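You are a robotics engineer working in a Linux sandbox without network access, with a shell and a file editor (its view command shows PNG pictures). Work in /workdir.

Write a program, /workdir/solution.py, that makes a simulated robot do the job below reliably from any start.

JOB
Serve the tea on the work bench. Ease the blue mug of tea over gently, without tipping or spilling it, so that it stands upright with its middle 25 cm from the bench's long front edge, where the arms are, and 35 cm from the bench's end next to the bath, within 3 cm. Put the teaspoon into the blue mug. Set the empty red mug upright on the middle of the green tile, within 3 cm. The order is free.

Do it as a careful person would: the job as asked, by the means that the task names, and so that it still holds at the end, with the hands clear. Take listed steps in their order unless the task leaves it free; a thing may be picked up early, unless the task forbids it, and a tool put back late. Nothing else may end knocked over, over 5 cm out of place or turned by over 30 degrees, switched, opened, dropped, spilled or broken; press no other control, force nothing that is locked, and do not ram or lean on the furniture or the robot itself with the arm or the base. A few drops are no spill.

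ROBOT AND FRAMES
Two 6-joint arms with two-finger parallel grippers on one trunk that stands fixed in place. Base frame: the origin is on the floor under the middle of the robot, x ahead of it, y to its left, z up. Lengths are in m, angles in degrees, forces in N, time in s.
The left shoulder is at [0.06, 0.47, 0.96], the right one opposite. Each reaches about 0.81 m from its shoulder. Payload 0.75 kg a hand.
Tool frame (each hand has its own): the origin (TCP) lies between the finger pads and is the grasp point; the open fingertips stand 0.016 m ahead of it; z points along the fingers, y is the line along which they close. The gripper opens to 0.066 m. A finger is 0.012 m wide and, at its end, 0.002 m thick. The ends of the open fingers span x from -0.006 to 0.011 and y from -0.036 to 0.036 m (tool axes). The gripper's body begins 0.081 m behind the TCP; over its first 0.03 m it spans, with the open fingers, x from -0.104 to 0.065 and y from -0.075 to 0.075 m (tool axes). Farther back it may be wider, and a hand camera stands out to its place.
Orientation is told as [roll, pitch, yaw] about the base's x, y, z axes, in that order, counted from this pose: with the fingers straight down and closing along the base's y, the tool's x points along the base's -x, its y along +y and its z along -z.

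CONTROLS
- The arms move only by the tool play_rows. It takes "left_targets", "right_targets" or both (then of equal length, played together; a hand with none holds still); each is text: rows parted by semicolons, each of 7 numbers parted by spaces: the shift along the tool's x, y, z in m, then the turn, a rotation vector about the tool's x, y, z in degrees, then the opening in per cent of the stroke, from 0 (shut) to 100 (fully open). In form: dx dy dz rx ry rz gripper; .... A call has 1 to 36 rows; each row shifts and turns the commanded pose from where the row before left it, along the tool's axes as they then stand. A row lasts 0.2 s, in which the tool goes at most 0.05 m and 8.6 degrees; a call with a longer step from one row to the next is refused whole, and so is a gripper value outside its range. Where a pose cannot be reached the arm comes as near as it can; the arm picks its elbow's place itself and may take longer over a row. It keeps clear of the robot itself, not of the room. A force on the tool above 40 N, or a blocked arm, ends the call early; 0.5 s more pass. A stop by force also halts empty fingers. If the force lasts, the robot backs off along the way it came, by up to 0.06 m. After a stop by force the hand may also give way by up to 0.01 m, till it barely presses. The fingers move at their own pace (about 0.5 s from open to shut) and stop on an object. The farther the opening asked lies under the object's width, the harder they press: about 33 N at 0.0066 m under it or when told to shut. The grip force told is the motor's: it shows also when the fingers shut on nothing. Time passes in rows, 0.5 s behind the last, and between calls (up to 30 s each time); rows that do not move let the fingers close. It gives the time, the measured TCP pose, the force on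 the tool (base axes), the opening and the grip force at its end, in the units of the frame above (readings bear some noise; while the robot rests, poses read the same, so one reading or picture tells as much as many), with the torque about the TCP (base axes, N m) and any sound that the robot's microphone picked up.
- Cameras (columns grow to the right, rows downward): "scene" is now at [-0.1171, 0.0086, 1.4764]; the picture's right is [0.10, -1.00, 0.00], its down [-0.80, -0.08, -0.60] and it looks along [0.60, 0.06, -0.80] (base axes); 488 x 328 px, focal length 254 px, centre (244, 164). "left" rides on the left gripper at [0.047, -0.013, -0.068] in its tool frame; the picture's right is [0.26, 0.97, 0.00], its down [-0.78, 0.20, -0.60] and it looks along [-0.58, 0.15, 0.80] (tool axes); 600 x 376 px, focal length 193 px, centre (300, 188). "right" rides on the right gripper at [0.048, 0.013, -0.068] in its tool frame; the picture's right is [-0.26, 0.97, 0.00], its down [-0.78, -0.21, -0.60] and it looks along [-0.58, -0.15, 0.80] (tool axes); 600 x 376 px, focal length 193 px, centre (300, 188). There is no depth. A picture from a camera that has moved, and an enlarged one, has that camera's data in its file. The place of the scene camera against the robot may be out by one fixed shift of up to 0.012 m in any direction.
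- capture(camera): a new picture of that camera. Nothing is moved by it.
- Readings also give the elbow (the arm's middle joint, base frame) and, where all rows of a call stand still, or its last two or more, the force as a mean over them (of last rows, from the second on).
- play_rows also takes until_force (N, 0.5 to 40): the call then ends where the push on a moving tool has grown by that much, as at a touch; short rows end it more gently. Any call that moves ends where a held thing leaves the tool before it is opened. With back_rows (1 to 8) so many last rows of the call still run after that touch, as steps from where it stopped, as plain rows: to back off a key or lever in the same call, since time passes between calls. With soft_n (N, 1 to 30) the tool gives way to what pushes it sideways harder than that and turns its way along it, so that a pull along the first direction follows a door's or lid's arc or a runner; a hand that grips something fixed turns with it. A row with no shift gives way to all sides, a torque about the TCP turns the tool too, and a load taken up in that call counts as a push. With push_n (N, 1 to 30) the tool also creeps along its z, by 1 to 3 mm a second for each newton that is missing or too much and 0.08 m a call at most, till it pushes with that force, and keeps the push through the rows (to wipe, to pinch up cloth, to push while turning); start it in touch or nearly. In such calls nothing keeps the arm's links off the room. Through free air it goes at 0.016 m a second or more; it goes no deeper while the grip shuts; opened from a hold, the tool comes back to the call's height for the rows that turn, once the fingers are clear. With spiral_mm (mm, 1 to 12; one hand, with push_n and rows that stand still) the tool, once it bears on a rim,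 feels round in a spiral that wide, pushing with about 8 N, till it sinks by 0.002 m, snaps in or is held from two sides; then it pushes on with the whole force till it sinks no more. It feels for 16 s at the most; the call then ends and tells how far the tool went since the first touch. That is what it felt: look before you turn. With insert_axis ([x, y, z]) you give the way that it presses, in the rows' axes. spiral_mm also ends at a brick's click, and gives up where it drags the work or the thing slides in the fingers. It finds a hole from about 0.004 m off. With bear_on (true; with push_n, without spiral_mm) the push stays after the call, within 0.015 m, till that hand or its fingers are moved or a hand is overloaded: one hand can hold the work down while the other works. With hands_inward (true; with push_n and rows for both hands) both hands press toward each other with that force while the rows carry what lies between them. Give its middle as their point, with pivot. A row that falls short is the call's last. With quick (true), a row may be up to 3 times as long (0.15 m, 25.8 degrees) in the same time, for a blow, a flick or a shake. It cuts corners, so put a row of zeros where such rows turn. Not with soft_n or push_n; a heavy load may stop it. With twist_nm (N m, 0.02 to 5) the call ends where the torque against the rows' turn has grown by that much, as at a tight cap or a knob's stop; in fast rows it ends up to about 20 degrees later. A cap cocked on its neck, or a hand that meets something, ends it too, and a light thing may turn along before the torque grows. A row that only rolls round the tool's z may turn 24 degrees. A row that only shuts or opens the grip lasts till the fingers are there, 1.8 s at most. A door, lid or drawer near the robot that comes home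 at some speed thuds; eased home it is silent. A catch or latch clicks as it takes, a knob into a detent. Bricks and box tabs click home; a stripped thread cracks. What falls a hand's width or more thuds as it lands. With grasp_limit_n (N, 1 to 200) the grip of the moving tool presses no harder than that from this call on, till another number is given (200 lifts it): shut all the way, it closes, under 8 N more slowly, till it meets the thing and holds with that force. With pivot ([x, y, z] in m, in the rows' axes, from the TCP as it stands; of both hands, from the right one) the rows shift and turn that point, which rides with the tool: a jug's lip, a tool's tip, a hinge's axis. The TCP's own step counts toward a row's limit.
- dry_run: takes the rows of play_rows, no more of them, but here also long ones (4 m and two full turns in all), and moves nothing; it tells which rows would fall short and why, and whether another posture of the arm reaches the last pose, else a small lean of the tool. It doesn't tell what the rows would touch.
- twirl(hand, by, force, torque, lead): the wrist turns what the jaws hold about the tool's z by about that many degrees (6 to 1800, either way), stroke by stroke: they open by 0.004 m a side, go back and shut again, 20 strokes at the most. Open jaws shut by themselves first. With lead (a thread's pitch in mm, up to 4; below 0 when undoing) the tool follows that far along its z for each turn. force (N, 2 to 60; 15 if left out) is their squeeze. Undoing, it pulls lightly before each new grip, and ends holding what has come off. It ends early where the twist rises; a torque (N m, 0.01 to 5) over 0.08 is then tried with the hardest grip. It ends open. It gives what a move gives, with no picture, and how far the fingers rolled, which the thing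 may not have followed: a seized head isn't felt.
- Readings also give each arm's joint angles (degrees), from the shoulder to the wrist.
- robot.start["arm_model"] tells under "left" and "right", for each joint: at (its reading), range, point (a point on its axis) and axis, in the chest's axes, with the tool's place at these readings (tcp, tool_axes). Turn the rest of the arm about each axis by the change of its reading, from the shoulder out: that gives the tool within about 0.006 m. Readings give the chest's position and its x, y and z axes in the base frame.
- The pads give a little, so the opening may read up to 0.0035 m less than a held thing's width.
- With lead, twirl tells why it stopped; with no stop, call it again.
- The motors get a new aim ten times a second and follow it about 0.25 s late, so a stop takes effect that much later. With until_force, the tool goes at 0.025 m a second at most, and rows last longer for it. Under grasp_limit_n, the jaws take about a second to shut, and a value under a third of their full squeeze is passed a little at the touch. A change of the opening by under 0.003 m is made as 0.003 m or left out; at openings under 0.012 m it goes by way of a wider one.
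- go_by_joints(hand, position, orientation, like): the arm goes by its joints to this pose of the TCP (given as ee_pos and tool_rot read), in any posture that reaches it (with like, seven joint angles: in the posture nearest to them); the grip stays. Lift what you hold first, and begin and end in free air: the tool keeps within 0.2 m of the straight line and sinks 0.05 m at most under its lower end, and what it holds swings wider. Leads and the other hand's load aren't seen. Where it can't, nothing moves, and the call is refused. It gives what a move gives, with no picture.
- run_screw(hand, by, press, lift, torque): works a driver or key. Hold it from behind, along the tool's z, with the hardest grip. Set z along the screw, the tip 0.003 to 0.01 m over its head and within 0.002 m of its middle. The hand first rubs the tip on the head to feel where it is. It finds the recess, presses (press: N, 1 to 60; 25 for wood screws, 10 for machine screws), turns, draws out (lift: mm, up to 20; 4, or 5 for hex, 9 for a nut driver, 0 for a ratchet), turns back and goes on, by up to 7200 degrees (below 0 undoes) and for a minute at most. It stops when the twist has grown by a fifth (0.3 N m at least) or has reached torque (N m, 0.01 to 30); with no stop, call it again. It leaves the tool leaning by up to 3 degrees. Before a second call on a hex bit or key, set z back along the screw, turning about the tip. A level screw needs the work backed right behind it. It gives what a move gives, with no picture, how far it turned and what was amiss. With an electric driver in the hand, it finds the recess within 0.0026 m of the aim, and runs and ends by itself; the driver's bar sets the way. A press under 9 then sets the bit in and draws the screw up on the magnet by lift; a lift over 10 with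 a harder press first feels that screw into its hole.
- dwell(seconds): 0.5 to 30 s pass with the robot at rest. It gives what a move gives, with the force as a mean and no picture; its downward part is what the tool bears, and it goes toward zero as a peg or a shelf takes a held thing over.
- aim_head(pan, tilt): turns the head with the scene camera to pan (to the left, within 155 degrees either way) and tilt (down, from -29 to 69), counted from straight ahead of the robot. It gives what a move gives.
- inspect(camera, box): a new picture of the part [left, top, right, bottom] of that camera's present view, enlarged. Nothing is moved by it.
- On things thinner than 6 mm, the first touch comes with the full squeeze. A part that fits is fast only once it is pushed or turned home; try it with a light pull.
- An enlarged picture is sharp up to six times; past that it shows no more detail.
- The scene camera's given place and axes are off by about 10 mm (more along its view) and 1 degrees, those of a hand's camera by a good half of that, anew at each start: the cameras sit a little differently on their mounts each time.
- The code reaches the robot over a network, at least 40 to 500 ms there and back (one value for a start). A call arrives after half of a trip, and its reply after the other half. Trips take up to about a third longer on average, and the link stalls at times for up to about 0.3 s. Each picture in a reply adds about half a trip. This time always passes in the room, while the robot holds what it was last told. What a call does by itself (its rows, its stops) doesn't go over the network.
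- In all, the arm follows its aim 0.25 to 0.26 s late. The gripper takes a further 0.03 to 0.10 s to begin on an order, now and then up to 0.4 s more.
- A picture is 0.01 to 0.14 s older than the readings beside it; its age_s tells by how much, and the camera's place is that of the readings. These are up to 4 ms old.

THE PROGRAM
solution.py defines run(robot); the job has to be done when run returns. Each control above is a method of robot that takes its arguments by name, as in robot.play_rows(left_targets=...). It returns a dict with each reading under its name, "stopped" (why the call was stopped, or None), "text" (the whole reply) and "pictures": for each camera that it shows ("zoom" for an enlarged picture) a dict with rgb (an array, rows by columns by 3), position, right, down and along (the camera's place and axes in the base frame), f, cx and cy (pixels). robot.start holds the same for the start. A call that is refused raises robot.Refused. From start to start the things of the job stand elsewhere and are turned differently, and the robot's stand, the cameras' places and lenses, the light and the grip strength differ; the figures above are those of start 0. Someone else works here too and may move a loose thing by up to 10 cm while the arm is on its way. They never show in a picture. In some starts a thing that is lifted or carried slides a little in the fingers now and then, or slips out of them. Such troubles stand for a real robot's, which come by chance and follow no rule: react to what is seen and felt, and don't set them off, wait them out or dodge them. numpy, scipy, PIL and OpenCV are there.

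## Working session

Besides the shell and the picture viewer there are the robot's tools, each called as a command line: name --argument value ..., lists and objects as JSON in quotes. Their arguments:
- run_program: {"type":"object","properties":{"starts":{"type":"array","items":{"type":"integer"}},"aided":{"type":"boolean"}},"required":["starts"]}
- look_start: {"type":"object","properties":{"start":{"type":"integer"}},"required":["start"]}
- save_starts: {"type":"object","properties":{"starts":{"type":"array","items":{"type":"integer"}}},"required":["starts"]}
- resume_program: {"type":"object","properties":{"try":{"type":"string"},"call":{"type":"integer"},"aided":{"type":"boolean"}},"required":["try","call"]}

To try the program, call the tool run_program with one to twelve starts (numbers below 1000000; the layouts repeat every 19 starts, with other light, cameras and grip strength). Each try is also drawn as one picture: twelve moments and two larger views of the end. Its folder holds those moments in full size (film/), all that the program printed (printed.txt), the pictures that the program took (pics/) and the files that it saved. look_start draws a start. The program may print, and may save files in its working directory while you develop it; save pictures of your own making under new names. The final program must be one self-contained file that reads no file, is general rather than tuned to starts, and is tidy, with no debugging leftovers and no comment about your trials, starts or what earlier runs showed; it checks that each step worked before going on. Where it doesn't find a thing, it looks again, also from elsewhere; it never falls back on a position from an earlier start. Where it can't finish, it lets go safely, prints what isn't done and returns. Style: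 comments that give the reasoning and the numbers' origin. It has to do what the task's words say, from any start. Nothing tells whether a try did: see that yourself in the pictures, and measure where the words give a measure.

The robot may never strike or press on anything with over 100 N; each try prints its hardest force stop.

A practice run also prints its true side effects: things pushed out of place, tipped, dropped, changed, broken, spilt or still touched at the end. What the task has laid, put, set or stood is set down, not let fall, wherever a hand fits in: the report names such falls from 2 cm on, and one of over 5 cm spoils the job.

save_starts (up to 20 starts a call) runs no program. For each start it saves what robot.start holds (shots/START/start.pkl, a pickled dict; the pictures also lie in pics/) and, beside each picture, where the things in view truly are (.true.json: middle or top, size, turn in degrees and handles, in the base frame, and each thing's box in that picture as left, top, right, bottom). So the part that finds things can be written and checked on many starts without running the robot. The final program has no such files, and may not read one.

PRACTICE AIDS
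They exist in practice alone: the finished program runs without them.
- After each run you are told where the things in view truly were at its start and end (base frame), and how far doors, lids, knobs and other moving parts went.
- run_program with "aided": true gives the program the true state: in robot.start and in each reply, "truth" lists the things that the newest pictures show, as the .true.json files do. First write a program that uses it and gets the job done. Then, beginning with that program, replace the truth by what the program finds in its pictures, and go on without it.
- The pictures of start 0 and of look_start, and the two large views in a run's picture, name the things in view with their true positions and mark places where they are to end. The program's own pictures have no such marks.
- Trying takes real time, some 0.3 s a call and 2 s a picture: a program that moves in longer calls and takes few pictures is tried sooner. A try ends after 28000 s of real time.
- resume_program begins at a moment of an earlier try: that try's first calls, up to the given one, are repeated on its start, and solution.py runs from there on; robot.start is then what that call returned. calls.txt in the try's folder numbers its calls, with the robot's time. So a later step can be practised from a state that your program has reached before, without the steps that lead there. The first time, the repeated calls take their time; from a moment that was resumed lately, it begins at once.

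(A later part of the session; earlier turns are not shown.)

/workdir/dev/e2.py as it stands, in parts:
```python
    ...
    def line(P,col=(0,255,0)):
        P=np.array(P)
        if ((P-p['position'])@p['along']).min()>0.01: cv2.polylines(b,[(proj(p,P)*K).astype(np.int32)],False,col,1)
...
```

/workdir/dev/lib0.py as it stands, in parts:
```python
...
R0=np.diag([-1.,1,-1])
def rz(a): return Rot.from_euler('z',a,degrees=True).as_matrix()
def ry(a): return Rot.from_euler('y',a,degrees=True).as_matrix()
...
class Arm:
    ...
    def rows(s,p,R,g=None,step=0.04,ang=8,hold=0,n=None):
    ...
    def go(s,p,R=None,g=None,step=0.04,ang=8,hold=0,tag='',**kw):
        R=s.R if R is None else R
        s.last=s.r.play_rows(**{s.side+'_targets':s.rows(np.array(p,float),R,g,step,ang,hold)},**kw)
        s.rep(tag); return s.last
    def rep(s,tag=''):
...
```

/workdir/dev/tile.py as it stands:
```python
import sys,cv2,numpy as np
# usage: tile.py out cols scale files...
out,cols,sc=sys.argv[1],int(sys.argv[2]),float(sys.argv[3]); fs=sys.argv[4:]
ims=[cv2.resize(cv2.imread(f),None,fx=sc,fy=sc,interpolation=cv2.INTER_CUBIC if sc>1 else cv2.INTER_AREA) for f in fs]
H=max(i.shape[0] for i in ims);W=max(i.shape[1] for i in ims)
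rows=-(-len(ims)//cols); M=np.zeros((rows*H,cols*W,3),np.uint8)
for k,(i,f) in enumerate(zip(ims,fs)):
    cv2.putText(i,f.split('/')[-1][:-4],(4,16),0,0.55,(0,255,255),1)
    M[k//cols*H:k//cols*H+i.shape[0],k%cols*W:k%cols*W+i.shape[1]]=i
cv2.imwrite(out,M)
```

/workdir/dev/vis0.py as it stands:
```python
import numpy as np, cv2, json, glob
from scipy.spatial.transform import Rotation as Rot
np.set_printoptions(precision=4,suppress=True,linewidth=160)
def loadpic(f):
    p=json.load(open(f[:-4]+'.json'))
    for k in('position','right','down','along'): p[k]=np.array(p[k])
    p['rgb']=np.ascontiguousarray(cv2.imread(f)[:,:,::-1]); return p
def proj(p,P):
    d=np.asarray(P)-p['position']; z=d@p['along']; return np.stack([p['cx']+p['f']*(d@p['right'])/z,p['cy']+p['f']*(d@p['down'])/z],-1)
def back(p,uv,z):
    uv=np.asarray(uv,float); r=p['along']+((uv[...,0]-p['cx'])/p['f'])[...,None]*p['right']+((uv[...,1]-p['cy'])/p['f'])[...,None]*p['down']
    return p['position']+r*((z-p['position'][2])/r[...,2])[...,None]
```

run_program --starts '[0]' --aided true

```text
start 0: the program ran to its end; ended at 135 s after 88 calls; force stops 0; side effects: none; picture: runs/004_start0/film.png
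truly, at the start (base frame, m): mug middle [0.42, 0.102, 0.907], turned 180.0 degrees; work bench top [0.59, 0.42, 0.86], turned -180.0 degrees; teaspoon middle [0.258, -0.154, 0.867], turned 45.0 degrees; mug middle [0.351, 0.42, 0.907], turned 180.0 degrees; wall tile middle [0.52, 0.25, 0.863], turned -180.0 degrees; roller wheel middle [0.485, -0.28, 0.881], turned to 0.0 degrees (shut 0.0, open 360.0)
truly, at the end (base frame, m): mug middle [0.42, 0.102, 0.907], turned 180.0 degrees; work bench top [0.59, 0.42, 0.86], turned -180.0 degrees; teaspoon middle [0.223, -0.145, 0.865], turned 31.0 degrees; mug middle [0.351, 0.42, 0.907], turned 180.0 degrees; wall tile middle [0.52, 0.25, 0.863], turned -180.0 degrees; roller wheel middle [0.485, -0.28, 0.881], turned to 0.0 degrees (shut 0.0, open 360.0); seam roller middle [0.571, -0.292, 0.875], turned 180.0 degrees
truly, parts that move: roller wheel turns from 0 (shut) to 360 (open) degrees: 0 at the start, 0 to 0 on the way, 0 at the end
0.8 2.9 5.6] rot [ 0.6 -0.3  0.2] F [1.1, 2.9, 7.3] w 0.0062 32.7 stop None
 right t 106.8 cmd [ 0.2232 -0.1579  0.8862] err mm [1.3 3.  5.4] rot [ 0.8 -0.3 -0. ] F [1.0, 1.2, 2.7] w 0.0301 0.1 stop None
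 right t 108.0 cmd [ 0.2232 -0.1579  0.9662] err mm [ -0.4  -1.5 -10.7] rot [-1.3  0.5  0. ] F [-1.0, -0.4, -8.9] w 0.0301 0.0 stop None
    [('teaspoon', [0.244, -0.14, 0.867], 43.0, 13, [0.857, 0.878])]
    [('teaspoon', [0.244, -0.14, 0.867], 43.0, 13, [0.857, 0.878])]
===== 30 0.04 200
 right t 110.3 cmd [ 0.2039 -0.1627  0.9379] err mm [ 2.4  0.8 -3. ] rot [-0.7  0.5 -0.5] F [4.0, 12.3, -0.5] w 0.0301 0.0 stop None
 right t 111.7 cmd [ 0.2039 -0.1627  0.8919] err mm [1.8 2.1 6.2] rot [ 0.9 -0.3 -0.2] F [-0.5, 2.3, 6.3] w 0.0301 0.1 stop None
touch right t 116.9 cmd [ 0.2039 -0.1627  0.8659] err mm [ 1.8  2.6 14.2] rot [ 0.9 -0.2 -0. ] F [3.8, 3.4, -3.3] w 0.0301 0.0 stop stopped in row 22 (right hand): the force on the tool changed by as much as was asked; the commanded pose now lies on the row's line, as far along as the tool got
shut right t 119.3 cmd [ 0.2057 -0.1601  0.8801] err mm [-1.5 -1.5 -0.1] rot [-0.7  0.3  0.2] F [0.5, 3.0, 0.8] w 0.0074 33.3 stop None
    [('teaspoon', [0.243, -0.14, 0.867], 41.0, 1, [0.86, 0.875])]
    [('teaspoon', [0.243, -0.14, 0.867], 41.0, 1, [0.86, 0.875])]
lift right t 123.0 cmd [ 0.2057 -0.1601  0.9201] err mm [-1.9 -5.2 -8.4] rot [-2.2  0.5  0.2] F [-0.2, -0.2, -10.6] w 0.0074 32.7 stop None
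    [('teaspoon', [0.241, -0.143, 0.897], 42.0, 2, [0.887, 0.907])]
    [('teaspoon', [0.241, -0.143, 0.897], 42.0, 2, [0.887, 0.907])]
lift right t 126.2 cmd [ 0.2057 -0.1601  0.9401] err mm [-0.9 -4.8 -8.4] rot [-2.   0.3  0.1] F [-0.1, 4.3, 2.5] w 0.0 24.9 stop stopped in row 5 (right hand): the held thing left the tool; the commanded pose is now the measured one
    [('teaspoon', [0.223, -0.145, 0.865], 31.0, 13, [0.851, 0.878])]
    [('teaspoon', [0.223, -0.145, 0.865], 31.0, 13, [0.851, 0.878])]
down right t 129.6 cmd [ 0.2057 -0.1601  0.8861] err mm [0.5 2.1 4.3] rot [ 0.5 -0.1 -0. ] F [0.5, 2.7, 7.0] w 0.0 25.1 stop None
 right t 132.2 cmd [ 0.2057 -0.1601  0.8861] err mm [1.3 2.  4.3] rot [ 0.5 -0.2 -0.1] F [-1.4, 0.5, 0.8] w 0.0299 0.0 stop None
 right t 133.5 cmd [ 0.2057 -0.1601  0.9661] err mm [ -0.4  -2.3 -10.5] rot [-1.4  0.4  0.2] F [1.7, -1.1, -9.3] w 0.0299 0.1 stop None
    [('teaspoon', [0.223, -0.145, 0.865], 31.0, 13, [0.851, 0.878])]
    [('teaspoon', [0.223, -0.145, 0.865], 31.0, 13, [0.851, 0.878])]
```

```bash
cd /workdir; grep -v "^ right" runs/004_start0/printed.txt | uniq | sed 's/right t [0-9.]* cmd//; s/stopped in row/row/; s/(the readings.*//' | cut -c1-210; P=runs/004_start0/pics; python3 dev/tile.py dev/o.png 4 0.7 $(ls $P/*right.png | sed -n 2,21p)
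```

```text
    [('teaspoon', [0.258, -0.154, 0.867], 45.0, 0, [0.86, 0.874])]
===== 0 0.04 200
touch  [ 0.2247 -0.1723  0.868 ] err mm [2.8 0.6 8.4] rot [-0.3 -0.4 -0. ] F [0.9, 2.1, 0.2] w 0.0299 0.6 stop row 24 (right hand): the force on the tool changed by as much as was asked; the commanded pose now 
shut  [ 0.2275 -0.1717  0.8764] err mm [ 0.  -0.4 -0.1] rot [-0.1 -0.1 -0.1] F [3.5, 7.6, 1.3] w 0.0071 33.1 stop None
    [('teaspoon', [0.255, -0.151, 0.867], 46.0, 10, [0.858, 0.877])]
lift  [ 0.2275 -0.1717  0.9164] err mm [-2.7 -5.8 -9.7] rot [-1.6  0.7 -0.2] F [-1.0, -1.3, -9.8] w 0.0071 32.9 stop None
    [('teaspoon', [0.252, -0.157, 0.897], 46.0, 9, [0.887, 0.908])]
    [('teaspoon', [0.252, -0.157, 0.898], 46.0, 9, [0.887, 0.908])]
lift  [ 0.2275 -0.1717  0.9364] err mm [ -2.1  -5.1 -10.1] rot [-1.6  0.5 -0.1] F [0.4, -1.8, -9.6] w 0.0071 32.5 stop None
    [('teaspoon', [0.252, -0.156, 0.917], 46.0, 9, [0.907, 0.928])]
    [('teaspoon', [0.252, -0.156, 0.918], 46.0, 9, [0.907, 0.928])]
down  [ 0.2275 -0.1717  0.8824] err mm [-0.4 -0.7  5.1] rot [ 0.1 -0.2 -0. ] F [1.7, 2.9, 6.0] w 0.0071 33.0 stop None
    [('teaspoon', [0.255, -0.153, 0.867], 45.0, 18, [0.856, 0.879])]
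===== 20 0.04 200
touch  [ 0.2178 -0.1752  0.867 ] err mm [ 1.2  0.2 13.5] rot [ 0.2 -0.2 -0.1] F [1.8, 2.1, -4.1] w 0.0299 0.1 stop row 22 (right hand): the force on the tool changed by as much as was asked; the commanded pose 
shut  [ 0.219  -0.175   0.8805] err mm [-0.9 -1.6 -0.4] rot [-0.7 -0.1  0.1] F [2.0, 2.0, 0.2] w 0.0071 32.8 stop None
    [('teaspoon', [0.253, -0.151, 0.867], 47.0, 19, [0.855, 0.879])]
lift  [ 0.219  -0.175   0.9205] err mm [-3.1 -5.3 -9.6] rot [-1.8  0.8  0.1] F [-0.7, 0.5, -10.3] w 0.0069 33.1 stop None
    [('teaspoon', [0.25, -0.154, 0.898], 48.0, 20, [0.886, 0.911])]
lift  [ 0.219  -0.175   0.9405] err mm [-2.6 -4.8 -9.9] rot [-1.8  0.8 -0.1] F [0.8, 0.6, -10.6] w 0.0069 33.1 stop None
    [('teaspoon', [0.25, -0.154, 0.918], 48.0, 21, [0.905, 0.931])]
    [('teaspoon', [0.25, -0.154, 0.918], 48.0, 21, [0.906, 0.931])]
down  [ 0.219  -0.175   0.8865] err mm [-0.8  0.2  4.6] rot [ 0.1 -0.   0.2] F [-1.0, 2.9, 6.7] w 0.0009 32.6 stop None
    [('teaspoon', [0.237, -0.138, 0.867], 60.0, 18, [0.856, 0.879])]
===== 20 0.04 12
touch  [ 0.2093 -0.1674  0.867 ] err mm [-0.6  1.4 12.8] rot [ 0.2 -0.2 -0.1] F [0.1, 0.4, 4.5] w 0.0299 0.1 stop row 22 (right hand): the force on the tool changed by as much as was asked; the commanded pose n
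shut  [ 0.2087 -0.166   0.8798] err mm [-1.2  0.5  0.3] rot [-0.2  0.1  0.6] F [-3.4, -4.0, -0.8] w 0.0016 13.8 stop None
    [('teaspoon', [0.234, -0.136, 0.871], 50.0, 88, [0.849, 0.892])]
lift  [ 0.2087 -0.166   0.9198] err mm [-2.  -4.2 -9.2] rot [-1.6  0.7  0.5] F [-0.8, 0.5, -10.9] w 0.0016 14.5 stop None
    [('teaspoon', [0.233, -0.14, 0.901], 50.0, 88, [0.88, 0.921])]
    [('teaspoon', [0.233, -0.14, 0.901], 50.0, 88, [0.881, 0.921])]
lift  [ 0.2087 -0.166   0.9398] err mm [-1.4 -2.7 -9.9] rot [-1.7  0.7  0.6] F [-0.7, -0.1, -9.7] w 0.0016 14.6 stop None
    [('teaspoon', [0.234, -0.139, 0.92], 50.0, 88, [0.9, 0.94])]
down  [ 0.2087 -0.166   0.8858] err mm [0.5 1.3 5.3] rot [ 0.3 -0.1  0.4] F [1.2, 1.5, 6.7] w 0.0016 14.1 stop None
    [('teaspoon', [0.249, -0.15, 0.867], 43.0, 18, [0.856, 0.879])]
===== 20 0.025 200
touch  [ 0.2217 -0.1608  0.867 ] err mm [ 1.5  2.9 13.2] rot [ 0.5 -0.5  0.5] F [-0.3, 0.4, 4.8] w 0.0294 0.0 stop row 22 (right hand): the force on the tool changed by as much as was asked; the commanded pose 
shut  [ 0.2232 -0.1579  0.8802] err mm [0.1 0.2 0.2] rot [ 0.1 -0.1 -0. ] F [1.5, 1.5, 2.6] w 0.0062 33.0 stop None
    [('teaspoon', [0.246, -0.145, 0.867], 45.0, 16, [0.856, 0.879])]
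lift  [ 0.2232 -0.1579  0.9202] err mm [-1.4 -2.7 -9.4] rot [-1.3  0.4  0.1] F [-0.1, -0.2, -10.2] w 0.0062 32.9 stop None
    [('teaspoon', [0.244, -0.148, 0.898], 45.0, 16, [0.885, 0.91])]
    [('teaspoon', [0.244, -0.148, 0.898], 45.0, 16, [0.886, 0.91])]
lift  [ 0.2232 -0.1579  0.9402] err mm [-1.3 -2.4 -9.6] rot [-1.4  0.5  0.2] F [-0.5, 0.2, -10.5] w 0.0062 33.1 stop None
    [('teaspoon', [0.244, -0.148, 0.917], 45.0, 16, [0.905, 0.93])]
    [('teaspoon', [0.244, -0.148, 0.918], 45.0, 16, [0.905, 0.93])]
down  [ 0.2232 -0.1579  0.8862] err mm [0.8 2.9 5.6] rot [ 0.6 -0.3  0.2] F [1.1, 2.9, 7.3] w 0.0062 32.7 stop None
    [('teaspoon', [0.244, -0.14, 0.867], 43.0, 13, [0.857, 0.878])]
===== 30 0.04 200
touch  [ 0.2039 -0.1627  0.8659] err mm [ 1.8  2.6 14.2] rot [ 0.9 -0.2 -0. ] F [3.8, 3.4, -3.3] w 0.0301 0.0 stop row 22 (right hand): the force on the tool changed by as much as was asked; the commanded pose 
shut  [ 0.2057 -0.1601  0.8801] err mm [-1.5 -1.5 -0.1] rot [-0.7  0.3  0.2] F [0.5, 3.0, 0.8] w 0.0074 33.3 stop None
    [('teaspoon', [0.243, -0.14, 0.867], 41.0, 1, [0.86, 0.875])]
lift  [ 0.2057 -0.1601  0.9201] err mm [-1.9 -5.2 -8.4] rot [-2.2  0.5  0.2] F [-0.2, -0.2, -10.6] w 0.0074 32.7 stop None
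    [('teaspoon', [0.241, -0.143, 0.897], 42.0, 2, [0.887, 0.907])]
lift  [ 0.2057 -0.1601  0.9401] err mm [-0.9 -4.8 -8.4] rot [-2.   0.3  0.1] F [-0.1, 4.3, 2.5] w 0.0 24.9 stop row 5 (right hand): the held thing left the tool; the commanded pose is now the measured one
    [('teaspoon', [0.223, -0.145, 0.865], 31.0, 13, [0.851, 0.878])]
down  [ 0.2057 -0.1601  0.8861] err mm [0.5 2.1 4.3] rot [ 0.5 -0.1 -0. ] F [0.5, 2.7, 7.0] w 0.0 25.1 stop None
    [('teaspoon', [0.223, -0.145, 0.865], 31.0, 13, [0.851, 0.878])]
```

View /workdir/dev/o.png

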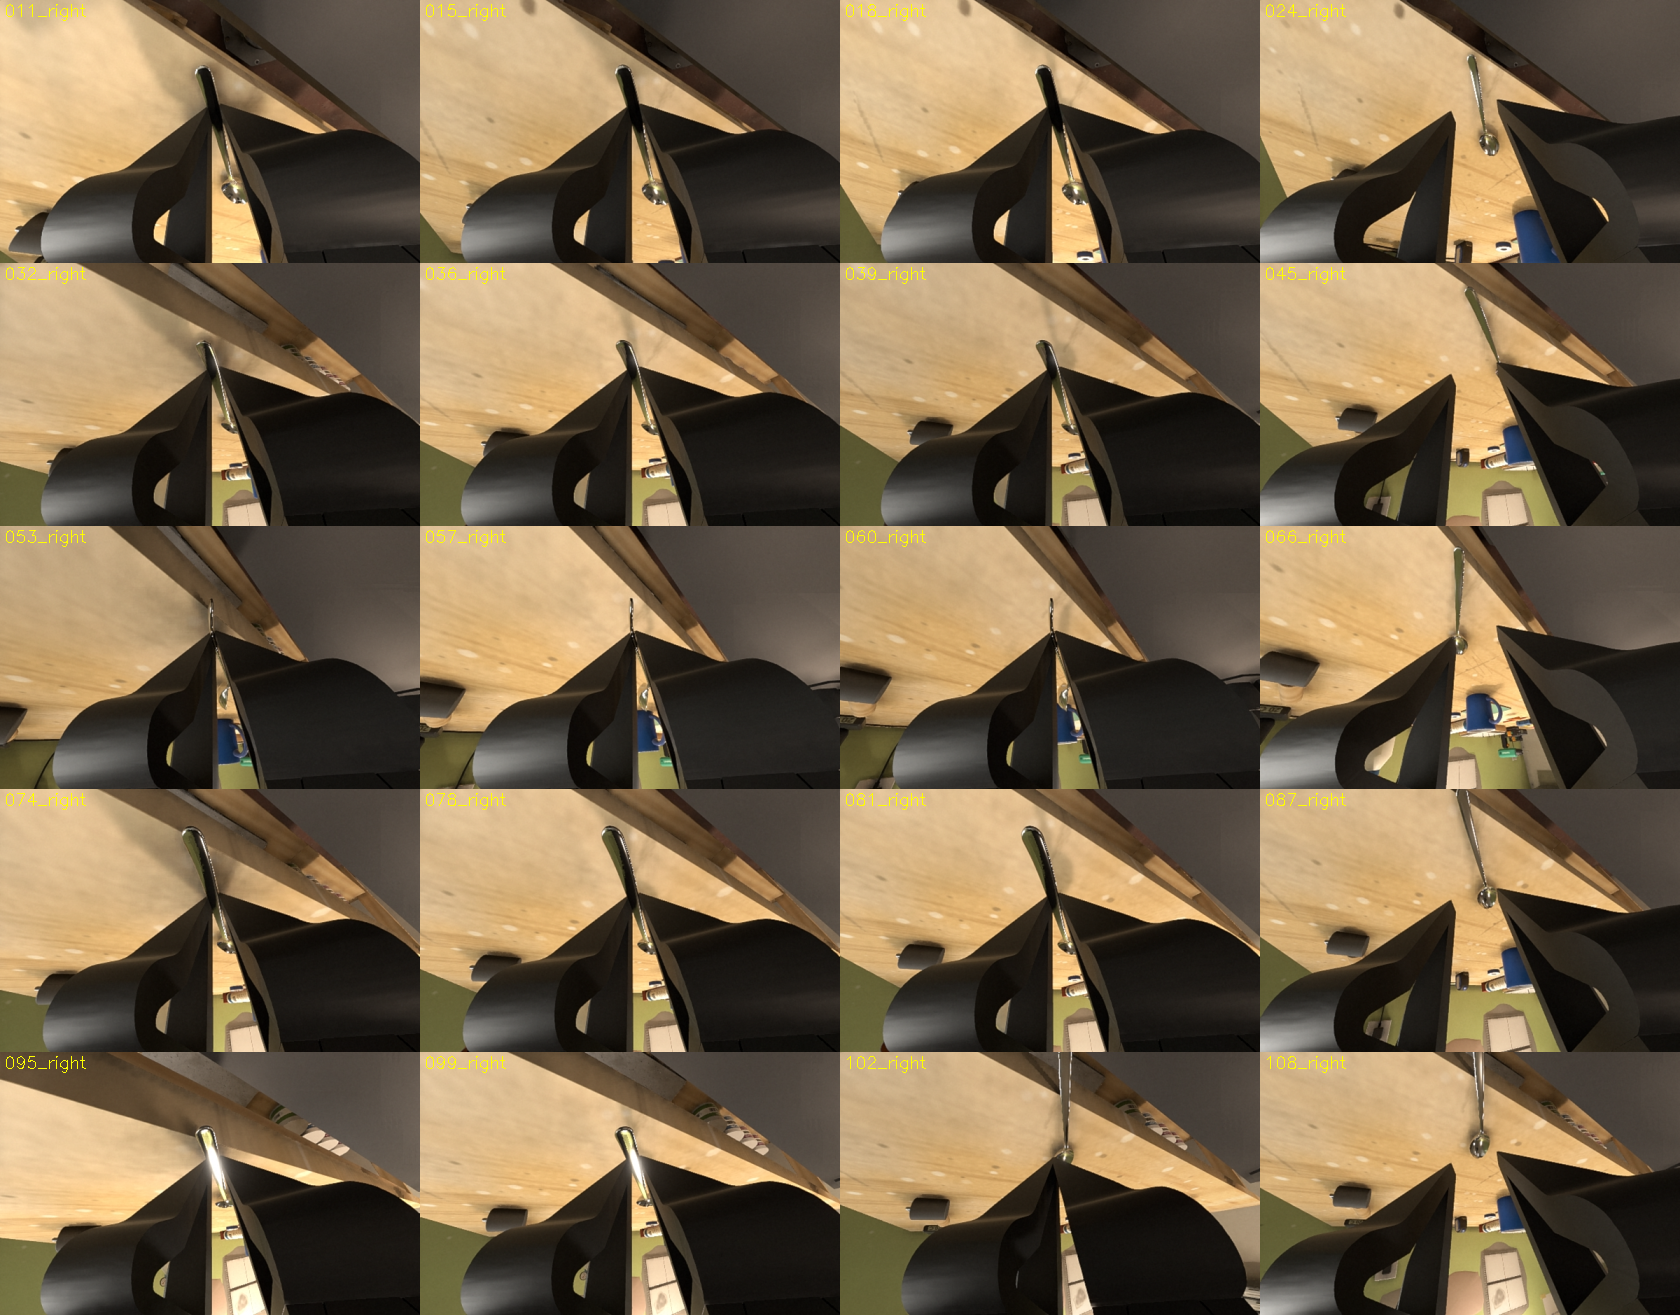

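```bash
cd /workdir; cat dev/lib0.py > solution.py; cat >> solution.py <<'E'
def run(robot):
    R=Arm(robot,'right')
    R.go([0.28,-0.5,1.16],R0)
    Q=rz(135)@ry(-35)@R0
    c=np.array([.258,-.154,.86])
    s=rz(135)@[1,0,0]
    p=c-0.04*s+[0,0,.05]
    R.go(p+[0,0,.12],Q); R.go(p,Q); robot.capture(camera='right'); robot.inspect(camera='right',box=[150,0,480,200])
    R.go(p-.05*s-[0,0,.01],Q); robot.capture(camera='right'); robot.inspect(camera='right',box=[180,20,440,180])
    R.go(c+[0,0,.1],rz(135)@R0);  robot.capture(camera='right'); robot.inspect(camera='right',box=[150,0,480,200])
    R.go(c+[0,0,.1],rz(135)@R0,g=0,hold=4);  robot.inspect(camera='right',box=[200,100,420,260])
    R.go(c+[0,0,.1],rz(135)@R0,g=100,hold=4);  robot.inspect(camera='right',box=[200,100,420,260])
    R.go([.3,-.15,1.1],rz(90)@ry(-90)@R0); robot.inspect(camera='scene',box=[250,60,370,180])
    R.go([.3,-.15,1.1],rz(90)@ry(-90)@rz(80)@R0,g=10,hold=4); robot.inspect(camera='scene',box=[250,60,370,180])
E
```

```text
(no output)
```

run_program --starts '[0]' --aided true

```text
start 0: the program ran to its end; ended at 25 s after 19 calls; force stops 0; side effects: none; picture: runs/005_start0/film.png
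truly, at the start (base frame, m): mug middle [0.42, 0.102, 0.907], turned 180.0 degrees; work bench top [0.59, 0.42, 0.86], turned -180.0 degrees; teaspoon middle [0.258, -0.154, 0.867], turned 45.0 degrees; mug middle [0.351, 0.42, 0.907], turned 180.0 degrees; wall tile middle [0.52, 0.25, 0.863], turned -180.0 degrees; roller wheel middle [0.485, -0.28, 0.881], turned to 0.0 degrees (shut 0.0, open 360.0)
truly, at the end (base frame, m): mug middle [0.42, 0.102, 0.907], turned 180.0 degrees; work bench top [0.59, 0.42, 0.86], turned -180.0 degrees; teaspoon middle [0.258, -0.154, 0.867], turned 45.0 degrees; mug middle [0.351, 0.42, 0.907], turned 180.0 degrees; wall tile middle [0.52, 0.25, 0.863], turned -180.0 degrees; roller wheel middle [0.485, -0.28, 0.881], turned to 0.0 degrees (shut 0.0, open 360.0); seam roller middle [0.571, -0.292, 0.875], turned 180.0 degrees
truly, parts that move: roller wheel turns from 0 (shut) to 360 (open) degrees: 0 at the start, 0 to 0 on the way, 0 at the end
 right t 1.0 cmd [ 0.28 -0.5   1.16] err mm [ 3.3  0.3 -0.6] rot [ 0.   0.3 -0.2] F [10.8, 0.4, 8.8] w 0.066 0.1 stop None
 right t 5.4 cmd [ 0.2863 -0.1823  1.03  ] err mm [-0.6 -3.1 -2.2] rot [-1.  -0.4 -0.8] F [-11.1, -8.2, -5.5] w 0.066 0.1 stop None
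 right t 6.8 cmd [ 0.2863 -0.1823  0.91  ] err mm [ 2.6 -0.4  3.4] rot [-0.5 -1.   0.1] F [2.5, 1.3, 5.0] w 0.066 0.0 stop None
 right t 9.1 cmd [ 0.3216 -0.2176  0.9   ] err mm [-2.1 -0.1  0.2] rot [-0.5 -0.2 -0.1] F [-13.1, -5.5, 0.1] w 0.066 0.0 stop None
 right t 11.9 cmd [ 0.258 -0.154  0.96 ] err mm [  0.   -3.4 -13.7] rot [-1.7  0.9 -0.3] F [-0.3, -1.8, -9.1] w 0.066 0.0 stop None
 right t 15.1 cmd [ 0.258 -0.154  0.96 ] err mm [  0.2  -3.  -11.7] rot [-2.   0.3 -0.2] F [4.9, 5.5, -4.3] w 0.0 22.9 stop None
 right t 17.9 cmd [ 0.258 -0.154  0.96 ] err mm [  0.   -2.7 -10.9] rot [-1.9  0.4 -0.2] F [1.2, 2.8, -3.7] w 0.066 0.1 stop None
 right t 21.8 cmd [ 0.3  -0.15  1.1 ] err mm [ 1.5  2.  -4.2] rot [-1.2 -0.4  0. ] F [8.4, 4.7, 1.8] w 0.066 0.0 stop None
 right t 24.8 cmd [ 0.3  -0.15  1.1 ] err mm [ 0.6  1.2 -5.8] rot [-1.4 31.  -0.2] F [1.6, 1.8, -4.8] w 0.006 0.1 stop None
```

```bash
cd /workdir; P=runs/005_start0/pics; python3 dev/tile.py dev/o.png 3 1 $(ls $P/*zoom.png) $(ls runs/004_start0/pics/05*zoom.png | tail -2)
```

```text
(no output)
```

View /workdir/dev/o.png

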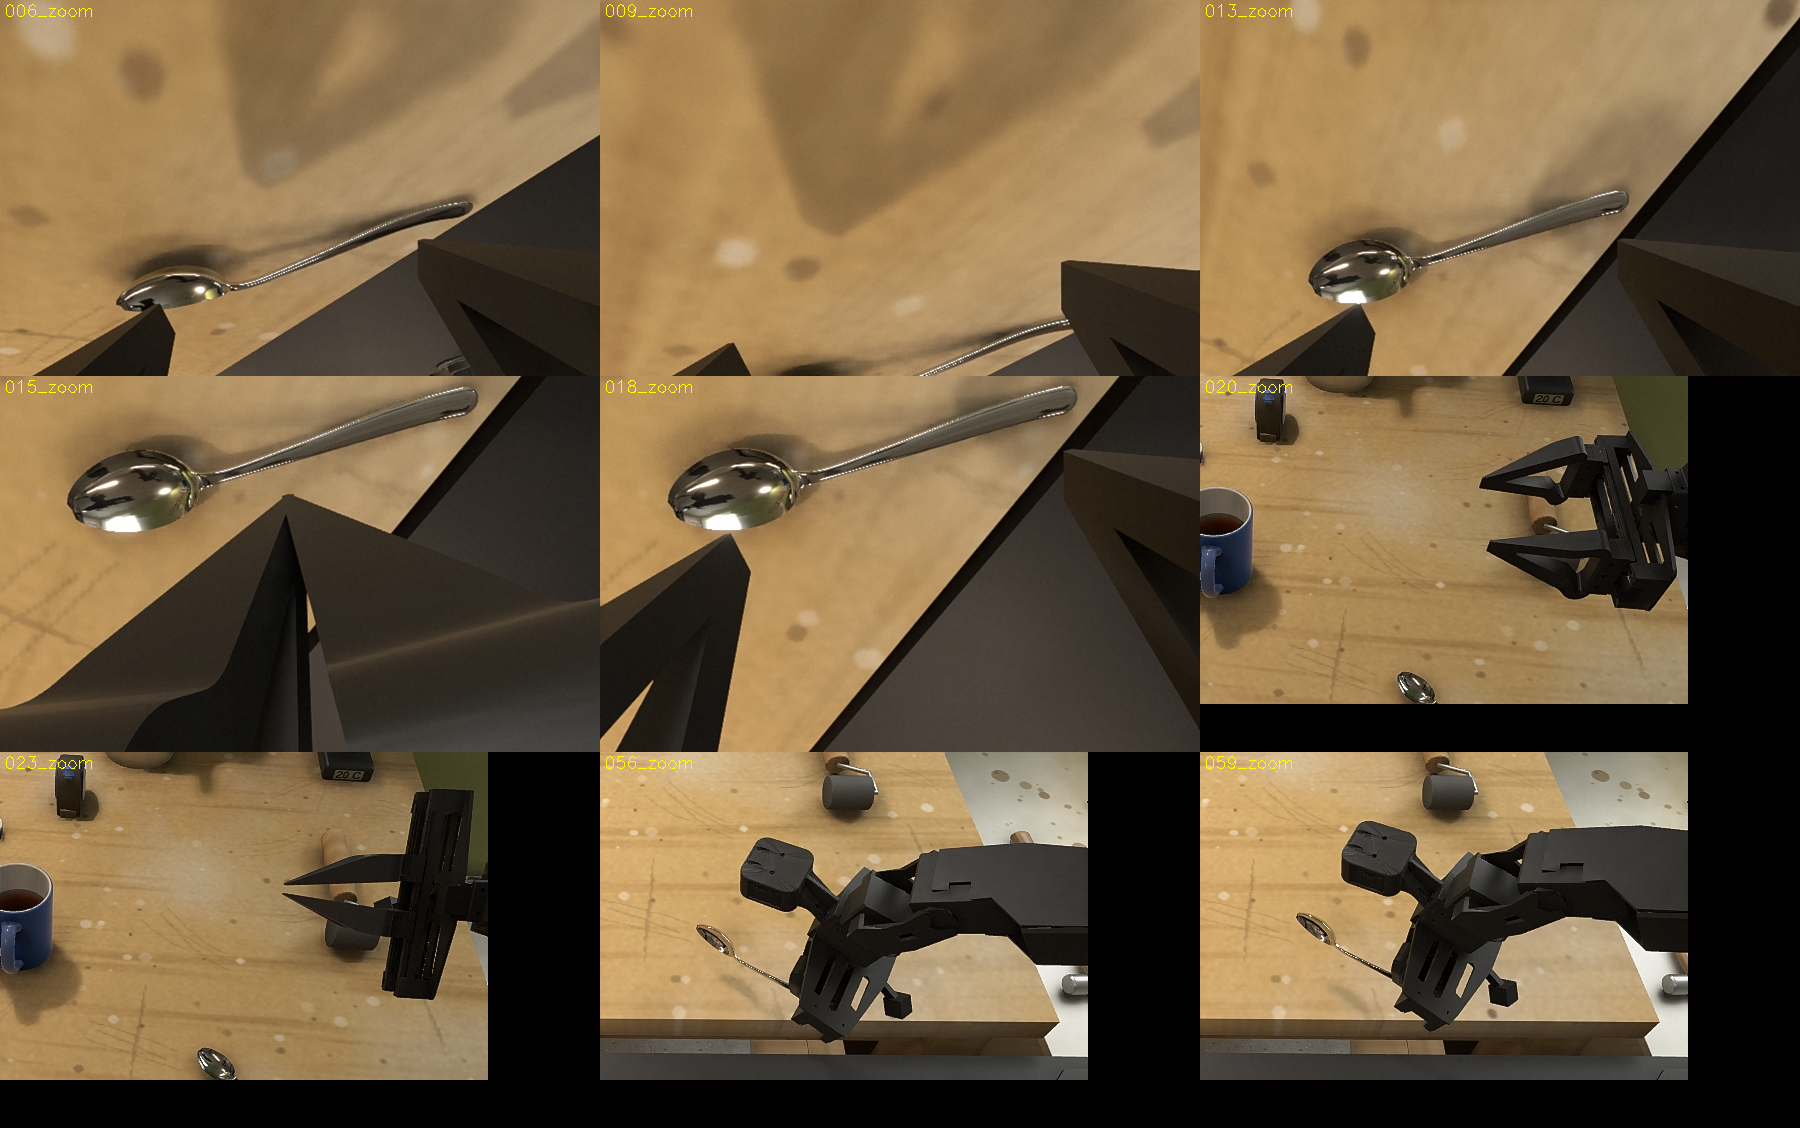

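```bash
cd /workdir/dev; cat > e6.py <<'E'
from vis0 import *
def moved(p,x,about):
    R=Rot.from_rotvec(x[3:6],degrees=True).as_matrix(); q=dict(p); a=about
    q['position']=a+R@(p['position']-a)+x[:3]
    for k in('right','down','along'): q[k]=R@p[k]
    return q
c=np.array([.258,-.154,.86]); s=np.array([.7071,.7071,0]); n=np.array([-.7071,.7071,0]); st=.00015; out=[]
for name,tcp,ax,z0 in(('006_zoom',(.2863,-.1823,.91),np.array([0,0,1.]),0),('005_right',(.2863,-.1823,.91),np.array([0,0,1.]),0),('008_right',(.32,-.2176,.9),np.array([0,0,1.]),0),('018_zoom',(.258,-.154,.95),n,.008)):
    p=moved(loadpic(f'../runs/005_start0/pics/{name}.png'),np.array([.005,-.010,-.004,-.8,1.1,1.4]),np.array(tcp))
    u,v=np.meshgrid(np.arange(-.09,.09,st),np.arange(.025,-.025,-st))
    uv=proj(p,c+[0,0,z0]+u[...,None]*s+v[...,None]*ax).astype(np.float32)-.5
    im=cv2.remap(np.ascontiguousarray(p['rgb'][:,:,::-1]),uv[...,0],uv[...,1],cv2.INTER_CUBIC)
    for g in np.arange(-.09,.09,.01): cv2.line(im,(int((g+.09)/st),0),(int((g+.09)/st),999),(90,90,90) if abs(g)>.001 else (255,255,255),1)
    for g in np.arange(-.02,.03,.01): cv2.line(im,(0,int((.025-g)/st)),(1999,int((.025-g)/st)),(90,90,90) if abs(g)>.001 else (255,255,255),1)
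    out.append(im)
cv2.imwrite('o.png',np.vstack([out[0],out[2],out[3]]))
E
ls ../runs/005_start0/pics/*right.png; python3 e6.py
```

```text
../runs/005_start0/pics/000_right.png
../runs/005_start0/pics/005_right.png
../runs/005_start0/pics/008_right.png
../runs/005_start0/pics/012_right.png
```

View /workdir/dev/o.png

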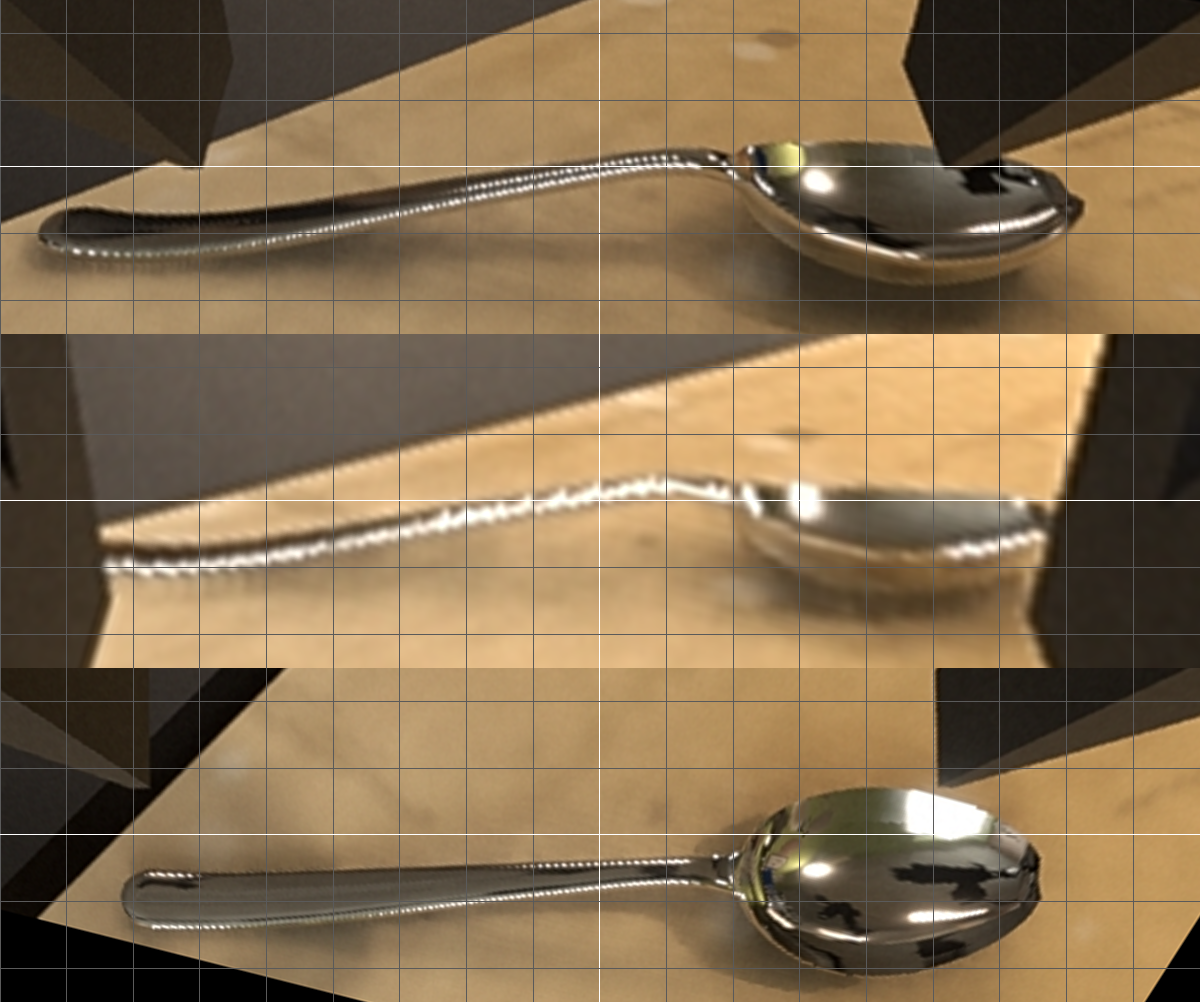

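```bash
cd /workdir; cat > dev/collect.py <<'E'
def run(robot):
    L,R=Arm(robot,'left'),Arm(robot,'right')
    data=[]
    def keep(tag,r):
        p=list(r['pictures'].values())[0]
        data.append(dict(tag=tag,pic=p,read={k:v for k,v in r.items() if k.endswith('ee_pos') or k.endswith('tool_rot') or k.endswith('width') or k.endswith('angles')},truth=r.get('truth'))); return p
    T=json.loads(json.dumps(robot.start['truth']))
    robot.play_rows(left_targets=L.rows(np.array([.28,.5,1.16]),R0,n=14),right_targets=R.rows(np.array([.28,-.5,1.16]),R0,n=14))
    robot.aim_head(pan=0,tilt=48)
    r=robot.capture(camera='scene'); S=keep('scene',r); T=r['truth']
    mugs=[t for t in T if t['name']=='mug']; blue,red=sorted(mugs,key=lambda t:t['centre'][1])
    spoon=[t for t in T if t['name']=='teaspoon'][0]; tile=[t for t in T if t['name']=='wall tile'][0]
    def proj(P):
        d=np.asarray(P)-S['position']; z=d@S['along']; return np.stack([S['cx']+S['f']*(d@S['right'])/z,S['cy']+S['f']*(d@S['down'])/z],-1)
    def zoom(tag,P):
        uv=proj(P); lo=np.clip(uv.min(0),0,[488,328]); hi=np.clip(uv.max(0),0,[488,328])
        keep(tag,robot.inspect(camera='scene',box=[int(lo[0]),int(lo[1]),int(hi[0]),int(hi[1])]))
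    for x0,x1 in((.15,.47),(.45,.85)):
        for y0,y1 in((-.62,-.15),(-.2,.25),(.2,.65)):
            zoom('map',[[x,y,.86] for x in(x0,x1) for y in (y0,y1)])
    for tag,t in(('z_blue',blue),('z_red',red),('z_tile',tile),('z_spoon',spoon)):
        c=np.array(t['centre']); zoom(tag,[c+[a,b,z] for a in(-.11,.11) for b in(-.11,.11) for z in(-.03,.03)])
    def look(A,tag,p,Q):
        A.go(np.array(p),Q,step=.045); keep(tag,robot.capture(camera=A.side))
    # red from above
    c=np.array(red['centre'])+[.019,0,0]; az=np.degrees(np.arctan2(c[1]-.47,c[0]-.06)); Q=rz(az)@ry(-15)@R0
    look(L,'red_high',[*(c[:2]-.07*rz(az)[:2,0]),1.07],Q); keep('tips_left',robot.inspect(camera='left',box=[190,105,410,245]))
    look(L,'red_low',[*(c[:2]-.02*rz(az)[:2,0]+.037*rz(az)[:2,1]),1.01],Q); L.go(L.p+[0,0,.1])
    c=np.array(blue['centre'])+[.019,0,0]; A=L if c[1]>-.02 else R
    if A is R: L.go([.28,.5,1.16],R0)
    Q=ry(-35)@R0
    look(A,'blue_high',[c[0]-.10,c[1],1.08],Q); look(A,'blue_low',[c[0]-.09,c[1],1.0],Q); A.go(A.p+[0,0,.1])
    if A is L: L.go([.28,.5,1.16],R0)
    c=np.array(spoon['centre']); az=np.degrees(np.arctan2(c[1]+.47,c[0]-.06)); yaw=az+np.clip((spoon['yaw']-az+180)%360-180,-165,165)
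    R.go([c[0],c[1],1.1],rz(az)@R0); R.go(R.p,rz((az+yaw)/2)@R0); s=rz(yaw)[:2,0]
    look(R,'spoon_high',[*(c[:2]-.04*s),1.01],rz(yaw)@R0); keep('tips_right',robot.inspect(camera='right',box=[190,105,410,245]))
    look(R,'spoon_low',[*(c[:2]-.025*s),.925],rz(yaw)@ry(-5)@R0); R.go(R.p+[0,0,.17]); R.go(R.p,rz((az+yaw)/2)@R0)
    c=np.array(blue['centre'])+[.019,0,0]; az=np.degrees(np.arctan2(c[1]+.47,c[0]-.06))
    look(R,'blue_far',[*(c[:2]-.16*rz(az)[:2,0]),1.07],rz(az)@ry(-20)@R0)
    pickle.dump(dict(data=data,truth=T),open('data.pkl','wb'))
E
cat dev/lib0.py dev/collect.py | sed 's/s.rep(tag); return/return/' > solution.py
```

```text
(no output)
```

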